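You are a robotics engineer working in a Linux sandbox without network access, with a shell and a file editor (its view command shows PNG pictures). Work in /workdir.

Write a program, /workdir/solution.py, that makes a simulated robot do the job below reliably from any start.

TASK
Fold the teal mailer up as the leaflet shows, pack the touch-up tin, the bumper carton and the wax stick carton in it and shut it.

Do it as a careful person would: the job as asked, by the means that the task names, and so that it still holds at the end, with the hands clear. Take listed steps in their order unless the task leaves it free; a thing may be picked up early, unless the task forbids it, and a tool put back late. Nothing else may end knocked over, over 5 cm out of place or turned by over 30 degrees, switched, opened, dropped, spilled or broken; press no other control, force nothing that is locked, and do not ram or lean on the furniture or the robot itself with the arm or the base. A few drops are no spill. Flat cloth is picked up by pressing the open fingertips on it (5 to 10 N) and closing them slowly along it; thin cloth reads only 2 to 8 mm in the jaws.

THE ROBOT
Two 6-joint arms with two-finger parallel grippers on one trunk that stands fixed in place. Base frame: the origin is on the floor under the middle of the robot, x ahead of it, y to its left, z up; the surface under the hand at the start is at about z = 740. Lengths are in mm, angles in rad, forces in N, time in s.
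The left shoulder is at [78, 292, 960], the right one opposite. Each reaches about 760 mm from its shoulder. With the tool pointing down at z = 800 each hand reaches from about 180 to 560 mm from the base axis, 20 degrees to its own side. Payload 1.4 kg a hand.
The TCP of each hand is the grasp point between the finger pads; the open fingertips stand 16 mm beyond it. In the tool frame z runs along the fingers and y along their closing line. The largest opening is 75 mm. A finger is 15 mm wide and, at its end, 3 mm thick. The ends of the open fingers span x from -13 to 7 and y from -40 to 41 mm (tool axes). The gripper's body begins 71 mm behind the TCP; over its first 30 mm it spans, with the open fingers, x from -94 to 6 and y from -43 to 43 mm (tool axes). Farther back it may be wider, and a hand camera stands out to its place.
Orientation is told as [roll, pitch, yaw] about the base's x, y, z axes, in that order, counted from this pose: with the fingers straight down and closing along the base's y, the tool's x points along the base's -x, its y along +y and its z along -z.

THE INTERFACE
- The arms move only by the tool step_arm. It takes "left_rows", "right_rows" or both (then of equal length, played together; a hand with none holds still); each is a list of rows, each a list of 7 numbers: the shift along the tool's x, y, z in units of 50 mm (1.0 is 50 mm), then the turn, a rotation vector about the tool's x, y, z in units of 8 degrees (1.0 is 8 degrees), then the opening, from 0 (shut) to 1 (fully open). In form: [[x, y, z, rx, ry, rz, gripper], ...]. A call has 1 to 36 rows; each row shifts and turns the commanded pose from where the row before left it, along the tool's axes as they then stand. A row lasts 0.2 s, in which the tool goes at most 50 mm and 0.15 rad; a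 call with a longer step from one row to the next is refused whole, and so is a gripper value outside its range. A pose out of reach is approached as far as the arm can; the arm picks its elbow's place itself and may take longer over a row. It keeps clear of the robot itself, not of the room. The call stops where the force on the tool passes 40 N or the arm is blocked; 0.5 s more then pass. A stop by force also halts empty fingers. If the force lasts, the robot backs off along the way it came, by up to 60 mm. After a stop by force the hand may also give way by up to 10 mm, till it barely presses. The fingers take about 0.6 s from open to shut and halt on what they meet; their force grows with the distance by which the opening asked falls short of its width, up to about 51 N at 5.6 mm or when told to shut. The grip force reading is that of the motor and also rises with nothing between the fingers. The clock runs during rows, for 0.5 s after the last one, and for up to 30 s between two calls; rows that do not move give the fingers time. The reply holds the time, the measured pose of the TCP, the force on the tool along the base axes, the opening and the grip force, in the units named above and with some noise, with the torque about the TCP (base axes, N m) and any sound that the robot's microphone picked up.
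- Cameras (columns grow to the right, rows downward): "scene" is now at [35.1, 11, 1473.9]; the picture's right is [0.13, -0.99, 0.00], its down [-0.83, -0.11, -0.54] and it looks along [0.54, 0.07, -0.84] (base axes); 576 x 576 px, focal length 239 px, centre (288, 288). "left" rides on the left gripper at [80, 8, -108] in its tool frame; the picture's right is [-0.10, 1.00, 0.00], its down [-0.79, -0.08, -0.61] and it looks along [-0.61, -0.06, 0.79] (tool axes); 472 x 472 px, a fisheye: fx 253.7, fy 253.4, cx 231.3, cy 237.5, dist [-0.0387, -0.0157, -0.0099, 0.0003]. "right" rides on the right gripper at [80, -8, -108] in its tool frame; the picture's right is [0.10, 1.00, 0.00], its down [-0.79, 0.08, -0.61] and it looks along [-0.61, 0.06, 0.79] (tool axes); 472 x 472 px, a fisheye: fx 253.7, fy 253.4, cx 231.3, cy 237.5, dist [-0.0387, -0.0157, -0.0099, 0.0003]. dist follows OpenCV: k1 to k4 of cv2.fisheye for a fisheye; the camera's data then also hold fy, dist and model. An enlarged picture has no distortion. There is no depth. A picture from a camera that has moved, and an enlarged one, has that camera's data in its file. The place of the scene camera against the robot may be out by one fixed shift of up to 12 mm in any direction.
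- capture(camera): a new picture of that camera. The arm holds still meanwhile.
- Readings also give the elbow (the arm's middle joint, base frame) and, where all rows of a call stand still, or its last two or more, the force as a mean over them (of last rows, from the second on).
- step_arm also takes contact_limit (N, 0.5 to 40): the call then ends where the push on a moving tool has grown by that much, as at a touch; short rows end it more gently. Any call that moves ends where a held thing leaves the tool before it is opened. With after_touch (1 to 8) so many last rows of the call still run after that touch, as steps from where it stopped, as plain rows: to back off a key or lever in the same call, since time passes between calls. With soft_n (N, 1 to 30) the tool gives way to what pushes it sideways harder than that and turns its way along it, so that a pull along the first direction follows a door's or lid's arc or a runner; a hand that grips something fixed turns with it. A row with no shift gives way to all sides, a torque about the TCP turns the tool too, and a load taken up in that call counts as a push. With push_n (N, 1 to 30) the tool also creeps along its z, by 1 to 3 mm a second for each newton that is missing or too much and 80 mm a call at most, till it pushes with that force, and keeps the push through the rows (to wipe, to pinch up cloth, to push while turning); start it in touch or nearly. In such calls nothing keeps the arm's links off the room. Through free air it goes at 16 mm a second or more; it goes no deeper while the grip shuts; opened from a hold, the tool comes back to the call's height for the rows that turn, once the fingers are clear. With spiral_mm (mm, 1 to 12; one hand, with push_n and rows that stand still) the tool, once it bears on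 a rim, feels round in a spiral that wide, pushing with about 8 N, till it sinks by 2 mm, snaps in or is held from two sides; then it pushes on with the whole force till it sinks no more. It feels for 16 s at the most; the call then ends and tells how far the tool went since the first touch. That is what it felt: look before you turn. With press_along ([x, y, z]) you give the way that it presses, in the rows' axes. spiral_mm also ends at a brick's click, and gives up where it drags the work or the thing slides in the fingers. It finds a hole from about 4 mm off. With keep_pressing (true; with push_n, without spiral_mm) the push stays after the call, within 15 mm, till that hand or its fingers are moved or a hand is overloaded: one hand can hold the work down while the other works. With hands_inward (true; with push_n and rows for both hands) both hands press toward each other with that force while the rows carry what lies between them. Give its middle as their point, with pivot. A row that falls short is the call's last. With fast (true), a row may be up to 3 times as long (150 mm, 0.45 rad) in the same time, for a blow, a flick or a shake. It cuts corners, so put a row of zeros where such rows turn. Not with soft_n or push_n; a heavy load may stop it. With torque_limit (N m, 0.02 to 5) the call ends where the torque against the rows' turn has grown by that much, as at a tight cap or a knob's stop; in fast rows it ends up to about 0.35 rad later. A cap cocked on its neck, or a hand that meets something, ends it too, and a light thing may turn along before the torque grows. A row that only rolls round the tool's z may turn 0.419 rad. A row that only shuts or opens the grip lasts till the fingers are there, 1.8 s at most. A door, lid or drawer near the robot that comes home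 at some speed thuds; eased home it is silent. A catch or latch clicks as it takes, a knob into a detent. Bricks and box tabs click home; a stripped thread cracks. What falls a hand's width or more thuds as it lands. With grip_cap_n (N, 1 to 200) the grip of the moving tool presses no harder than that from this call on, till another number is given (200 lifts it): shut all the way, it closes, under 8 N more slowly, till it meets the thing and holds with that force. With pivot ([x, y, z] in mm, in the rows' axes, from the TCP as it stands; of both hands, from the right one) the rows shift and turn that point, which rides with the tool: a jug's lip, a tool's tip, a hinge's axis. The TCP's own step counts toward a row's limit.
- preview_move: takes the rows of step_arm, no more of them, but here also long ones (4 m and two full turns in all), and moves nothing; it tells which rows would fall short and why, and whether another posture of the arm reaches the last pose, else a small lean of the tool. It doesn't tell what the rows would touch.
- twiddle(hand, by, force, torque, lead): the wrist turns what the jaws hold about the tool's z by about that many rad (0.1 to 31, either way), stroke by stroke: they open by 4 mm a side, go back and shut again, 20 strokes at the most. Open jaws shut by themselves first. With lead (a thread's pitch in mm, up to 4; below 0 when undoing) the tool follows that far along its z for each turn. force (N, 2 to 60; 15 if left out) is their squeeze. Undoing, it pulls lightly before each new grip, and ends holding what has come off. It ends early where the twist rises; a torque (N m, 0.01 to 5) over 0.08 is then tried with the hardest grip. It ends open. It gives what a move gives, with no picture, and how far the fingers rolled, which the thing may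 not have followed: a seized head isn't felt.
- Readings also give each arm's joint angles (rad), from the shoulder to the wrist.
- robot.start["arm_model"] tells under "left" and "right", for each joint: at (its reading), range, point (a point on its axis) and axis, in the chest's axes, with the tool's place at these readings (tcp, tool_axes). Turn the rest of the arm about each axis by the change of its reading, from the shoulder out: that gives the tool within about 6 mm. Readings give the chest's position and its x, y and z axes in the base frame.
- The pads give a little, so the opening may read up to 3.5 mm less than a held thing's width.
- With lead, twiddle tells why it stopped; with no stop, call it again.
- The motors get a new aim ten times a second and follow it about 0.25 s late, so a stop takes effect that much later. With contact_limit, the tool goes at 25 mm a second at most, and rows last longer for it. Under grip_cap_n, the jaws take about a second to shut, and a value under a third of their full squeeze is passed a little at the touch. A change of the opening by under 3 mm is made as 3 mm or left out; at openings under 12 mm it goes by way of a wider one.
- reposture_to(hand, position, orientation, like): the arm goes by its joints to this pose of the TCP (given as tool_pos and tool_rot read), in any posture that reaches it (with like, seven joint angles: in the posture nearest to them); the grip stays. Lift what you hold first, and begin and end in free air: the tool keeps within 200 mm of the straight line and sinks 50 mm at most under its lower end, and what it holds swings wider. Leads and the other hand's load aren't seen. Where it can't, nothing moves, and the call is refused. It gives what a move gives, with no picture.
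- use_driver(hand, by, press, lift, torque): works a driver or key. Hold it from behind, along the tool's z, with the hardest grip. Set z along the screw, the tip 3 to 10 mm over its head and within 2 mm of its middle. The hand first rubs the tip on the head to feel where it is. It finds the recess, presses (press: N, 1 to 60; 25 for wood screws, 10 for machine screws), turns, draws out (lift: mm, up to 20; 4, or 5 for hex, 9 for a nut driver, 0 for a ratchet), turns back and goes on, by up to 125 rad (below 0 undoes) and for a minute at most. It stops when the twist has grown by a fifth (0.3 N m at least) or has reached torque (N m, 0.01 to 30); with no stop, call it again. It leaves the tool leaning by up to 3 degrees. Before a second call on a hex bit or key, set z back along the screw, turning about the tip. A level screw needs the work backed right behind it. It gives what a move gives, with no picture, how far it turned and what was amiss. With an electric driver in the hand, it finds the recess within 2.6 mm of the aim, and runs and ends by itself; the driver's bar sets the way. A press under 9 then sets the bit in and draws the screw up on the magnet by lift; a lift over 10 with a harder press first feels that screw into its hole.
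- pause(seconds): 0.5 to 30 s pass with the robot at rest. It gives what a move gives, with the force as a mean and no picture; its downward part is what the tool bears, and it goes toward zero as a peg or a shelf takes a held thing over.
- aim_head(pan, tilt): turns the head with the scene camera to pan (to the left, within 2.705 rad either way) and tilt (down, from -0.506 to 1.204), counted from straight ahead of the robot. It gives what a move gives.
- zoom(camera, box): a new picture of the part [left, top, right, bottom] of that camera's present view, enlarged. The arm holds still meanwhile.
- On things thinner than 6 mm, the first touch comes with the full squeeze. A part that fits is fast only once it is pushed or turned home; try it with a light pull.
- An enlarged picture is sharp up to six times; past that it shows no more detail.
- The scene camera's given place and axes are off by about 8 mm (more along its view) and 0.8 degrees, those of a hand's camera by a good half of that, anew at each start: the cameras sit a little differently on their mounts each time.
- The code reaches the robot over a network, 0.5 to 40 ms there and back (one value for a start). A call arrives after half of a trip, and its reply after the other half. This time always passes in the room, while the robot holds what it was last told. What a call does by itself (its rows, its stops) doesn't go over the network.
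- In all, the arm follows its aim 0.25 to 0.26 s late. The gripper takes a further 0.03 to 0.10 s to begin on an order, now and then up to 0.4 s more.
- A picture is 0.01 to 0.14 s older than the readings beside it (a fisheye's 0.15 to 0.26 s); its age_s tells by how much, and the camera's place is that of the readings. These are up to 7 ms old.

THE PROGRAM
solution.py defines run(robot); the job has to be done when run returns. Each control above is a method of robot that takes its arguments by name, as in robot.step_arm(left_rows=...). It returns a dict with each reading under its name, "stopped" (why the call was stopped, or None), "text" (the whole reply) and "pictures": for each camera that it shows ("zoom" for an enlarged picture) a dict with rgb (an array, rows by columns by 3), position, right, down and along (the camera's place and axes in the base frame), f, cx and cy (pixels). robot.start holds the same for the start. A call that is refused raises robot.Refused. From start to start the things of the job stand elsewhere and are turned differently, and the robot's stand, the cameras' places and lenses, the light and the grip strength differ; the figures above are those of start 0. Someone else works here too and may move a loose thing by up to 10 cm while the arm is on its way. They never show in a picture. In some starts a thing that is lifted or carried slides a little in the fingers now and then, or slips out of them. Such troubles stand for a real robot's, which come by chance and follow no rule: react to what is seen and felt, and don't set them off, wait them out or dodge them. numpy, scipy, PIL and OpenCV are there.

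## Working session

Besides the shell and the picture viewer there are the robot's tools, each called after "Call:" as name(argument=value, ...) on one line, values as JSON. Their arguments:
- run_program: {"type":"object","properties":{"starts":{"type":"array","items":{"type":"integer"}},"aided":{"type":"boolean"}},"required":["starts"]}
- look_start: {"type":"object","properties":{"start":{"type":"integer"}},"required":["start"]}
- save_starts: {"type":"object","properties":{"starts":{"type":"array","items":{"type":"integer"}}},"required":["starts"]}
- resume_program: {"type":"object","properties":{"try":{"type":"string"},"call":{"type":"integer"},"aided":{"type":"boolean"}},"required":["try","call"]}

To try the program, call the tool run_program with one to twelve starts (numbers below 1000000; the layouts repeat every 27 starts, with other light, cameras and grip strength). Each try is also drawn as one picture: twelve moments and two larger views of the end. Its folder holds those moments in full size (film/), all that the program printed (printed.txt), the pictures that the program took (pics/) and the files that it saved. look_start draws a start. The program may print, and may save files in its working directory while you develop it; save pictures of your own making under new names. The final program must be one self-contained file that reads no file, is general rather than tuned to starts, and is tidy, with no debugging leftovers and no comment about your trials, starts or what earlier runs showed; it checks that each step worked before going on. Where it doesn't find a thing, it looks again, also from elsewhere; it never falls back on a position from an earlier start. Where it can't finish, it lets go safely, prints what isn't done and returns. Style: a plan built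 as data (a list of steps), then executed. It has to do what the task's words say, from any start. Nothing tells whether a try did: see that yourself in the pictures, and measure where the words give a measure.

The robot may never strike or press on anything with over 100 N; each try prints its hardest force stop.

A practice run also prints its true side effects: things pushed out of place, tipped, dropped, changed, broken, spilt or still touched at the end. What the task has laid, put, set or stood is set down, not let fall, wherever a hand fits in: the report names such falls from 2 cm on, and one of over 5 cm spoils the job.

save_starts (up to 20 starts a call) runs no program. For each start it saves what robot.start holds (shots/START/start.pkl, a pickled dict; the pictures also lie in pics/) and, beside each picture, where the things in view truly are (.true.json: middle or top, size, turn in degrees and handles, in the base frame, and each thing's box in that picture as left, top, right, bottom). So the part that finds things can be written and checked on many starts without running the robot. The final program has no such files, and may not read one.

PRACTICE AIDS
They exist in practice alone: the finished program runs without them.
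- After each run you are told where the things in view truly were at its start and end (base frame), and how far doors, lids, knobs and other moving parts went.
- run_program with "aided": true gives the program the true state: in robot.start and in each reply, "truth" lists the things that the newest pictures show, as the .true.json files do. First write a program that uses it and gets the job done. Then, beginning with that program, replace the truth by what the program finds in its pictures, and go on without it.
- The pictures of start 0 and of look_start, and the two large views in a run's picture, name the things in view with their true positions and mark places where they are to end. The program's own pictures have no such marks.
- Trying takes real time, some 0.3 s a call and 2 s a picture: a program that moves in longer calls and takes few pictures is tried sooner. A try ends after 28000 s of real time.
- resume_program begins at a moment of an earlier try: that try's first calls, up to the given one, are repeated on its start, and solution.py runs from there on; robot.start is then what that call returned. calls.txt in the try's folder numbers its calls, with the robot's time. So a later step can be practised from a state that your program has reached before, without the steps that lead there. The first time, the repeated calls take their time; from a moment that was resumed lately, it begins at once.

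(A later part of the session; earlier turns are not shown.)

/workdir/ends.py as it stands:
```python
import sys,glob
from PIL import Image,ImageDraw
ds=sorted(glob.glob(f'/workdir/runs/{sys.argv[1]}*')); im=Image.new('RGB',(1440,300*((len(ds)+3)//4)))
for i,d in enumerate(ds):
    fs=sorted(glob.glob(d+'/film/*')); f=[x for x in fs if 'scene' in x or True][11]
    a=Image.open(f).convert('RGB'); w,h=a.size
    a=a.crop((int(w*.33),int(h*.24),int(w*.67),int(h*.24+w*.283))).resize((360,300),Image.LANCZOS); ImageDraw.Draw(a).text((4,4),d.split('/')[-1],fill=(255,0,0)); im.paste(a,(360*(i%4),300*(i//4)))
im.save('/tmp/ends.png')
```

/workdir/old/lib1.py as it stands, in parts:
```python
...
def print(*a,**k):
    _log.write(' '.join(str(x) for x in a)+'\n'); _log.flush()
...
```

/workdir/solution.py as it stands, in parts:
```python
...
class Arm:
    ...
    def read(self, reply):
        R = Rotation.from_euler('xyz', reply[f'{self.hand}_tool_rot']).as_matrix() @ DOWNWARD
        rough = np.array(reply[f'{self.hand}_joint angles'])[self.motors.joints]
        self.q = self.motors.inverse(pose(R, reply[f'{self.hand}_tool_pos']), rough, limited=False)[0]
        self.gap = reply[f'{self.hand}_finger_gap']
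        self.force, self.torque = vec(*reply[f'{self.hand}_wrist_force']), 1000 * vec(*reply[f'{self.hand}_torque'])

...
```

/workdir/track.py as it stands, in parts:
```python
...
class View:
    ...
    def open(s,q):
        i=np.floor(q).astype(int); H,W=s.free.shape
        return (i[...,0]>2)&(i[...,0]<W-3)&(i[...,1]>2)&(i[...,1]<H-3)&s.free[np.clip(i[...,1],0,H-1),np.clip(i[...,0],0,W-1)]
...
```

Call:
run_program(starts=[1024,1025,1026])

```text
start 1024: the program ran to its end; ended at 1021 s after 592 calls; force stops 0; side effects: none; picture: runs/146_start1024/film.png
truly, at the start (base frame, mm): teal mailer middle [361.0, -50.0, 742.0], turned -59.0 degrees; touch-up tin middle [373.0, 447.0, 751.0], turned 52.0 degrees; teal mailer inside top [365.0, -48.0, 743.0], turned -59.0 degrees; bumper carton middle [599.0, -245.0, 750.0], turned 46.0 degrees; wax stick carton middle [435.0, -354.0, 749.0], turned 150.0 degrees; teal mailer left outer wall middle [290.0, 68.0, 742.0], turned to 0.0 degrees (shut 90.0, open 0.0); teal mailer right front ear middle [349.0, -204.0, 742.0], turned to -0.0 degrees (shut 90.0, open 0.0); teal mailer left wall top middle [271.0, 100.0, 742.0], turned to -0.0 degrees (shut 90.0, open 0.0); teal mailer left front ear middle [220.0, 10.0, 741.0], turned to 0.0 degrees (shut 90.0, open 0.0); teal mailer left inner wall middle [251.0, 132.0, 742.0], turned to -0.0 degrees (shut 90.0, open 0.0); teal mailer right outer wall middle [433.0, -169.0, 742.0], turned to -0.0 degrees (shut 90.0, open 0.0); teal mailer right wall top middle [452.0, -201.0, 742.0], turned to 0.0 degrees (shut 90.0, open 0.0); teal mailer front wall middle [284.0, -97.0, 741.0], turned to 0.0 degrees (shut 90.0, open 0.0); teal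 mailer left back ear middle [374.0, 103.0, 742.0], turned to 0.0 degrees (shut 90.0, open 0.0); teal mailer right inner wall middle [472.0, -233.0, 741.0], turned to 0.0 degrees (shut 90.0, open 0.0); teal mailer right back ear middle [503.0, -111.0, 742.0], turned to 0.0 degrees (shut 90.0, open 0.0)
truly, at the end (base frame, mm): teal mailer middle [420.0, -4.0, 741.0], turned -91.0 degrees; touch-up tin middle [423.0, 51.0, 754.0], turned 26.0 degrees; teal mailer inside top [424.0, -4.0, 743.0], turned -91.0 degrees; bumper carton middle [416.0, -12.0, 753.0], turned -1.0 degrees; wax stick carton middle [422.0, -67.0, 752.0], turned 180.0 degrees; teal mailer right wall top middle [419.0, -105.0, 811.0], turned to 82.2 degrees (shut 90.0, open 0.0); teal mailer right front ear middle [387.0, -104.0, 775.0], turned to 89.5 degrees (shut 90.0, open 0.0); teal mailer left wall top middle [422.0, 96.0, 811.0], turned to 80.8 degrees (shut 90.0, open 0.0); teal mailer left front ear middle [390.0, 96.0, 775.0], turned to 89.5 degrees (shut 90.0, open 0.0); teal mailer right outer wall middle [419.0, -108.0, 776.0], turned to 89.6 degrees (shut 90.0, open 0.0); teal mailer left outer wall middle [422.0, 99.0, 776.0], turned to 89.7 degrees (shut 90.0, open 0.0); teal mailer right inner wall middle [419.0, -101.0, 777.0], turned to 97.1 degrees (shut 90.0, open 0.0); teal mailer left inner wall middle [422.0, 92.0, 778.0], turned to 98.5 degrees (shut 90.0, open 0.0); teal mailer right lid wing middle [421.0, -92.0, 783.0], turned to 99.0 degrees (shut 90.0, open 0.0); teal mailer left lid wing middle [423.0, 85.0, 783.0], turned to 96.7 degrees (shut 90.0, open 0.0)
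truly, parts that move: teal mailer left outer wall turns from 90 (shut) to 0 (open) degrees: 0 at the start, -2.5 to 90.4 on the way, 89.7 at the end; teal mailer right front ear turns from 90 (shut) to 0 (open) degrees: -0 at the start, -77.1 to 159 on the way, 89.5 at the end; teal mailer left wall top turns from 90 (shut) to 0 (open) degrees: -0 at the start, -0.8 to 99.4 on the way, 80.8 at the end; teal mailer left front ear turns from 90 (shut) to 0 (open) degrees: 0 at the start, -77.1 to 157.2 on the way, 89.5 at the end; teal mailer left inner wall turns from 90 (shut) to 0 (open) degrees: -0 at the start, -0 to 106.5 on the way, 98.5 at the end; teal mailer right outer wall turns from 90 (shut) to 0 (open) degrees: -0 at the start, -0.2 to 90.4 on the way, 89.6 at the end; teal mailer right wall top turns from 90 (shut) to 0 (open) degrees: 0 at the start, -0.2 to 99.7 on the way, 82.2 at the end; teal mailer front wall turns from 90 (shut) to 0 (open) degrees: 0 at the start, 0 to 162.4 on the way, 89.4 at the end
The mailer is packed and shut.

start 1025: the program ran to its end; ended at 985 s after 575 calls; force stops 0; side effects: none; picture: runs/146_start1025/film.png
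truly, at the start (base frame, mm): teal mailer middle [328.0, 41.0, 741.0], turned -61.0 degrees; touch-up tin middle [552.0, 319.0, 751.0], turned 9.0 degrees; teal mailer inside top [332.0, 43.0, 743.0], turned -61.0 degrees; bumper carton middle [270.0, -249.0, 750.0], turned -1.0 degrees; wax stick carton middle [538.0, -117.0, 749.0], turned -97.0 degrees; teal mailer right front ear middle [310.0, -111.0, 741.0], turned to -0.0 degrees (shut 90.0, open 0.0); teal mailer left outer wall middle [262.0, 162.0, 741.0], turned to -0.0 degrees (shut 90.0, open 0.0); teal mailer left back ear middle [347.0, 194.0, 741.0], turned to 0.0 degrees (shut 90.0, open 0.0); teal mailer right outer wall middle [395.0, -80.0, 741.0], turned to -0.0 degrees (shut 90.0, open 0.0); teal mailer left wall top middle [244.0, 196.0, 741.0], turned to 0.0 degrees (shut 90.0, open 0.0); teal mailer right wall top middle [413.0, -113.0, 741.0], turned to 0.0 degrees (shut 90.0, open 0.0); teal mailer back wall middle [408.0, 85.0, 741.0], turned to -0.0 degrees (shut 90.0, open 0.0); teal mailer front wall middle [249.0, -2.0, 741.0], turned to 0.0 degrees (shut 90.0, open 0.0); teal mailer left front ear middle [190.0, 108.0, 741.0], turned to -0.0 degrees (shut 90.0, open 0.0); teal mailer right inner wall middle [431.0, -145.0, 741.0], turned to 0.0 degrees (shut 90.0, open 0.0); teal mailer left inner wall middle [226.0, 228.0, 741.0], turned to 0.0 degrees (shut 90.0, open 0.0)
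truly, at the end (base frame, mm): teal mailer middle [409.0, -4.0, 741.0], turned -91.0 degrees; touch-up tin middle [414.0, 54.0, 754.0], turned 5.0 degrees; teal mailer inside top [413.0, -4.0, 743.0], turned -91.0 degrees; bumper carton middle [411.0, -12.0, 753.0], turned -1.0 degrees; wax stick carton middle [412.0, -68.0, 752.0], turned -179.0 degrees; teal mailer right wall top middle [407.0, -104.0, 811.0], turned to 80.4 degrees (shut 90.0, open 0.0); teal mailer right front ear middle [375.0, -103.0, 775.0], turned to 89.5 degrees (shut 90.0, open 0.0); teal mailer left wall top middle [412.0, 97.0, 811.0], turned to 80.8 degrees (shut 90.0, open 0.0); teal mailer left front ear middle [380.0, 97.0, 775.0], turned to 89.5 degrees (shut 90.0, open 0.0); teal mailer right outer wall middle [406.0, -107.0, 776.0], turned to 89.7 degrees (shut 90.0, open 0.0); teal mailer right inner wall middle [407.0, -100.0, 778.0], turned to 99.0 degrees (shut 90.0, open 0.0); teal mailer left outer wall middle [412.0, 100.0, 776.0], turned to 89.7 degrees (shut 90.0, open 0.0); teal mailer right lid wing middle [409.0, -92.0, 783.0], turned to 98.7 degrees (shut 90.0, open 0.0); teal mailer left inner wall middle [411.0, 93.0, 778.0], turned to 98.5 degrees (shut 90.0, open 0.0); teal mailer left lid wing middle [413.0, 87.0, 783.0], turned to 93.8 degrees (shut 90.0, open 0.0)
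truly, parts that move: teal mailer right front ear turns from 90 (shut) to 0 (open) degrees: -0 at the start, -77.5 to 163.4 on the way, 89.5 at the end; teal mailer left outer wall turns from 90 (shut) to 0 (open) degrees: -0 at the start, -2.8 to 90.4 on the way, 89.7 at the end; teal mailer left back ear turns from 90 (shut) to 0 (open) degrees: 0 at the start, -78.5 to 154.2 on the way, 89.5 at the end; teal mailer right outer wall turns from 90 (shut) to 0 (open) degrees: -0 at the start, -0.3 to 90.5 on the way, 89.7 at the end; teal mailer left wall top turns from 90 (shut) to 0 (open) degrees: 0 at the start, -0.9 to 99.2 on the way, 80.8 at the end; teal mailer right wall top turns from 90 (shut) to 0 (open) degrees: 0 at the start, -0.6 to 98.7 on the way, 80.4 at the end; teal mailer back wall turns from 90 (shut) to 0 (open) degrees: -0 at the start, -0 to 162.4 on the way, 90.9 at the end; teal mailer front wall turns from 90 (shut) to 0 (open) degrees: 0 at the start, 0 to 162.5 on the way, 89.4 at the end
The mailer is packed and shut.

start 1026: the program ran to its end; ended at 1036 s after 606 calls; force stops 0; side effects: none; picture: runs/146_start1026/film.png
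truly, at the start (base frame, mm): teal mailer middle [440.0, 57.0, 741.0], turned -71.0 degrees; touch-up tin middle [645.0, 437.0, 751.0], turned 155.0 degrees; teal mailer inside top [444.0, 58.0, 743.0], turned -71.0 degrees; bumper carton middle [640.0, -152.0, 750.0], turned 142.0 degrees; wax stick carton middle [466.0, -243.0, 749.0], turned 179.0 degrees; teal mailer left outer wall middle [394.0, 187.0, 741.0], turned to -0.0 degrees (shut 90.0, open 0.0); teal mailer left front ear middle [314.0, 145.0, 741.0], turned to -0.0 degrees (shut 90.0, open 0.0); teal mailer left wall top middle [382.0, 222.0, 741.0], turned to 0.0 degrees (shut 90.0, open 0.0); teal mailer right front ear middle [397.0, -91.0, 741.0], turned to -0.0 degrees (shut 90.0, open 0.0); teal mailer left inner wall middle [369.0, 258.0, 741.0], turned to 0.0 degrees (shut 90.0, open 0.0); teal mailer front wall middle [355.0, 26.0, 741.0], turned to 0.0 degrees (shut 90.0, open 0.0); teal mailer left back ear middle [483.0, 204.0, 741.0], turned to 0.0 degrees (shut 90.0, open 0.0); teal mailer right outer wall middle [486.0, -74.0, 741.0], turned to -0.0 degrees (shut 90.0, open 0.0); teal mailer right wall top middle [498.0, -109.0, 741.0], turned to 0.0 degrees (shut 90.0, open 0.0); teal mailer back wall middle [526.0, 87.0, 741.0], turned to -0.0 degrees (shut 90.0, open 0.0); teal mailer right inner wall middle [511.0, -144.0, 741.0], turned to 0.0 degrees (shut 90.0, open 0.0)
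truly, at the end (base frame, mm): teal mailer middle [407.0, -2.0, 741.0], turned -89.0 degrees; touch-up tin middle [408.0, 50.0, 754.0], turned 142.0 degrees; teal mailer inside top [411.0, -2.0, 743.0], turned -89.0 degrees; bumper carton middle [404.0, -12.0, 753.0], turned -179.0 degrees; wax stick carton middle [409.0, -67.0, 752.0], turned -179.0 degrees; teal mailer right wall top middle [408.0, -103.0, 811.0], turned to 81.3 degrees (shut 90.0, open 0.0); teal mailer left wall top middle [405.0, 98.0, 811.0], turned to 80.6 degrees (shut 90.0, open 0.0); teal mailer right front ear middle [376.0, -103.0, 775.0], turned to 89.5 degrees (shut 90.0, open 0.0); teal mailer left front ear middle [374.0, 97.0, 775.0], turned to 89.5 degrees (shut 90.0, open 0.0); teal mailer right outer wall middle [408.0, -106.0, 776.0], turned to 89.7 degrees (shut 90.0, open 0.0); teal mailer left outer wall middle [405.0, 101.0, 776.0], turned to 89.7 degrees (shut 90.0, open 0.0); teal mailer right inner wall middle [408.0, -99.0, 778.0], turned to 98.1 degrees (shut 90.0, open 0.0); teal mailer left inner wall middle [405.0, 94.0, 778.0], turned to 98.7 degrees (shut 90.0, open 0.0); teal mailer left lid wing middle [407.0, 87.0, 783.0], turned to 94.8 degrees (shut 90.0, open 0.0); teal mailer right lid wing middle [410.0, -91.0, 783.0], turned to 97.5 degrees (shut 90.0, open 0.0)
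truly, parts that move: teal mailer left outer wall turns from 90 (shut) to 0 (open) degrees: -0 at the start, -3.3 to 90.4 on the way, 89.7 at the end; teal mailer left front ear turns from 90 (shut) to 0 (open) degrees: -0 at the start, -77.3 to 157 on the way, 89.5 at the end; teal mailer left wall top turns from 90 (shut) to 0 (open) degrees: 0 at the start, -1.3 to 99.5 on the way, 80.6 at the end; teal mailer right front ear turns from 90 (shut) to 0 (open) degrees: -0 at the start, -77.3 to 157.1 on the way, 89.5 at the end; teal mailer left inner wall turns from 90 (shut) to 0 (open) degrees: 0 at the start, 0 to 109.8 on the way, 98.7 at the end; teal mailer front wall turns from 90 (shut) to 0 (open) degrees: 0 at the start, 0 to 162.4 on the way, 89.4 at the end; teal mailer left back ear turns from 90 (shut) to 0 (open) degrees: 0 at the start, -76.9 to 149.5 on the way, 89.5 at the end; teal mailer right outer wall turns from 90 (shut) to 0 (open) degrees: -0 at the start, -0.1 to 90.4 on the way, 89.7 at the end
The mailer is packed and shut.
```

```bash
cd /workdir && python3 ends.py 146; cmp solution.py /tmp/final_144.py && echo same
```

```text
same
```

View /tmp/ends.png

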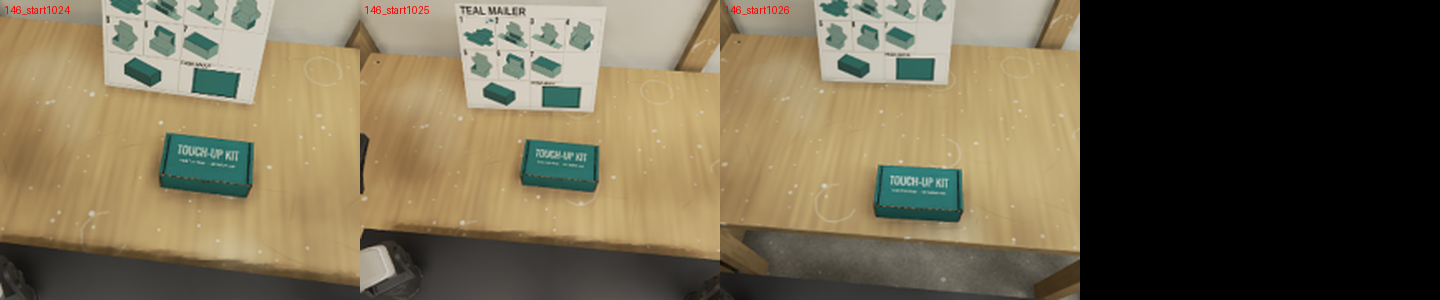

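```bash
cd /workdir; grep -n -i -E "truth|pickle|open\(|debug|todo|\brun [0-9]|start [0-9]|trial run|earlier run|layout" solution.py; grep -n "print(" solution.py; python3 -c "import ast;ast.parse(open('solution.py').read());print('parses')"; cmp solution.py runs/146_start1026/solution.py && echo "identical to the tested file"
```

```text
2214:            print(f'Trouble in the step "{step.name}": {trouble}.')
2228:    print('Not done: ' + '; '.join(step.name for step in undone) + '.' if undone else 'The mailer is packed and shut.')
parses
identical to the tested file
```

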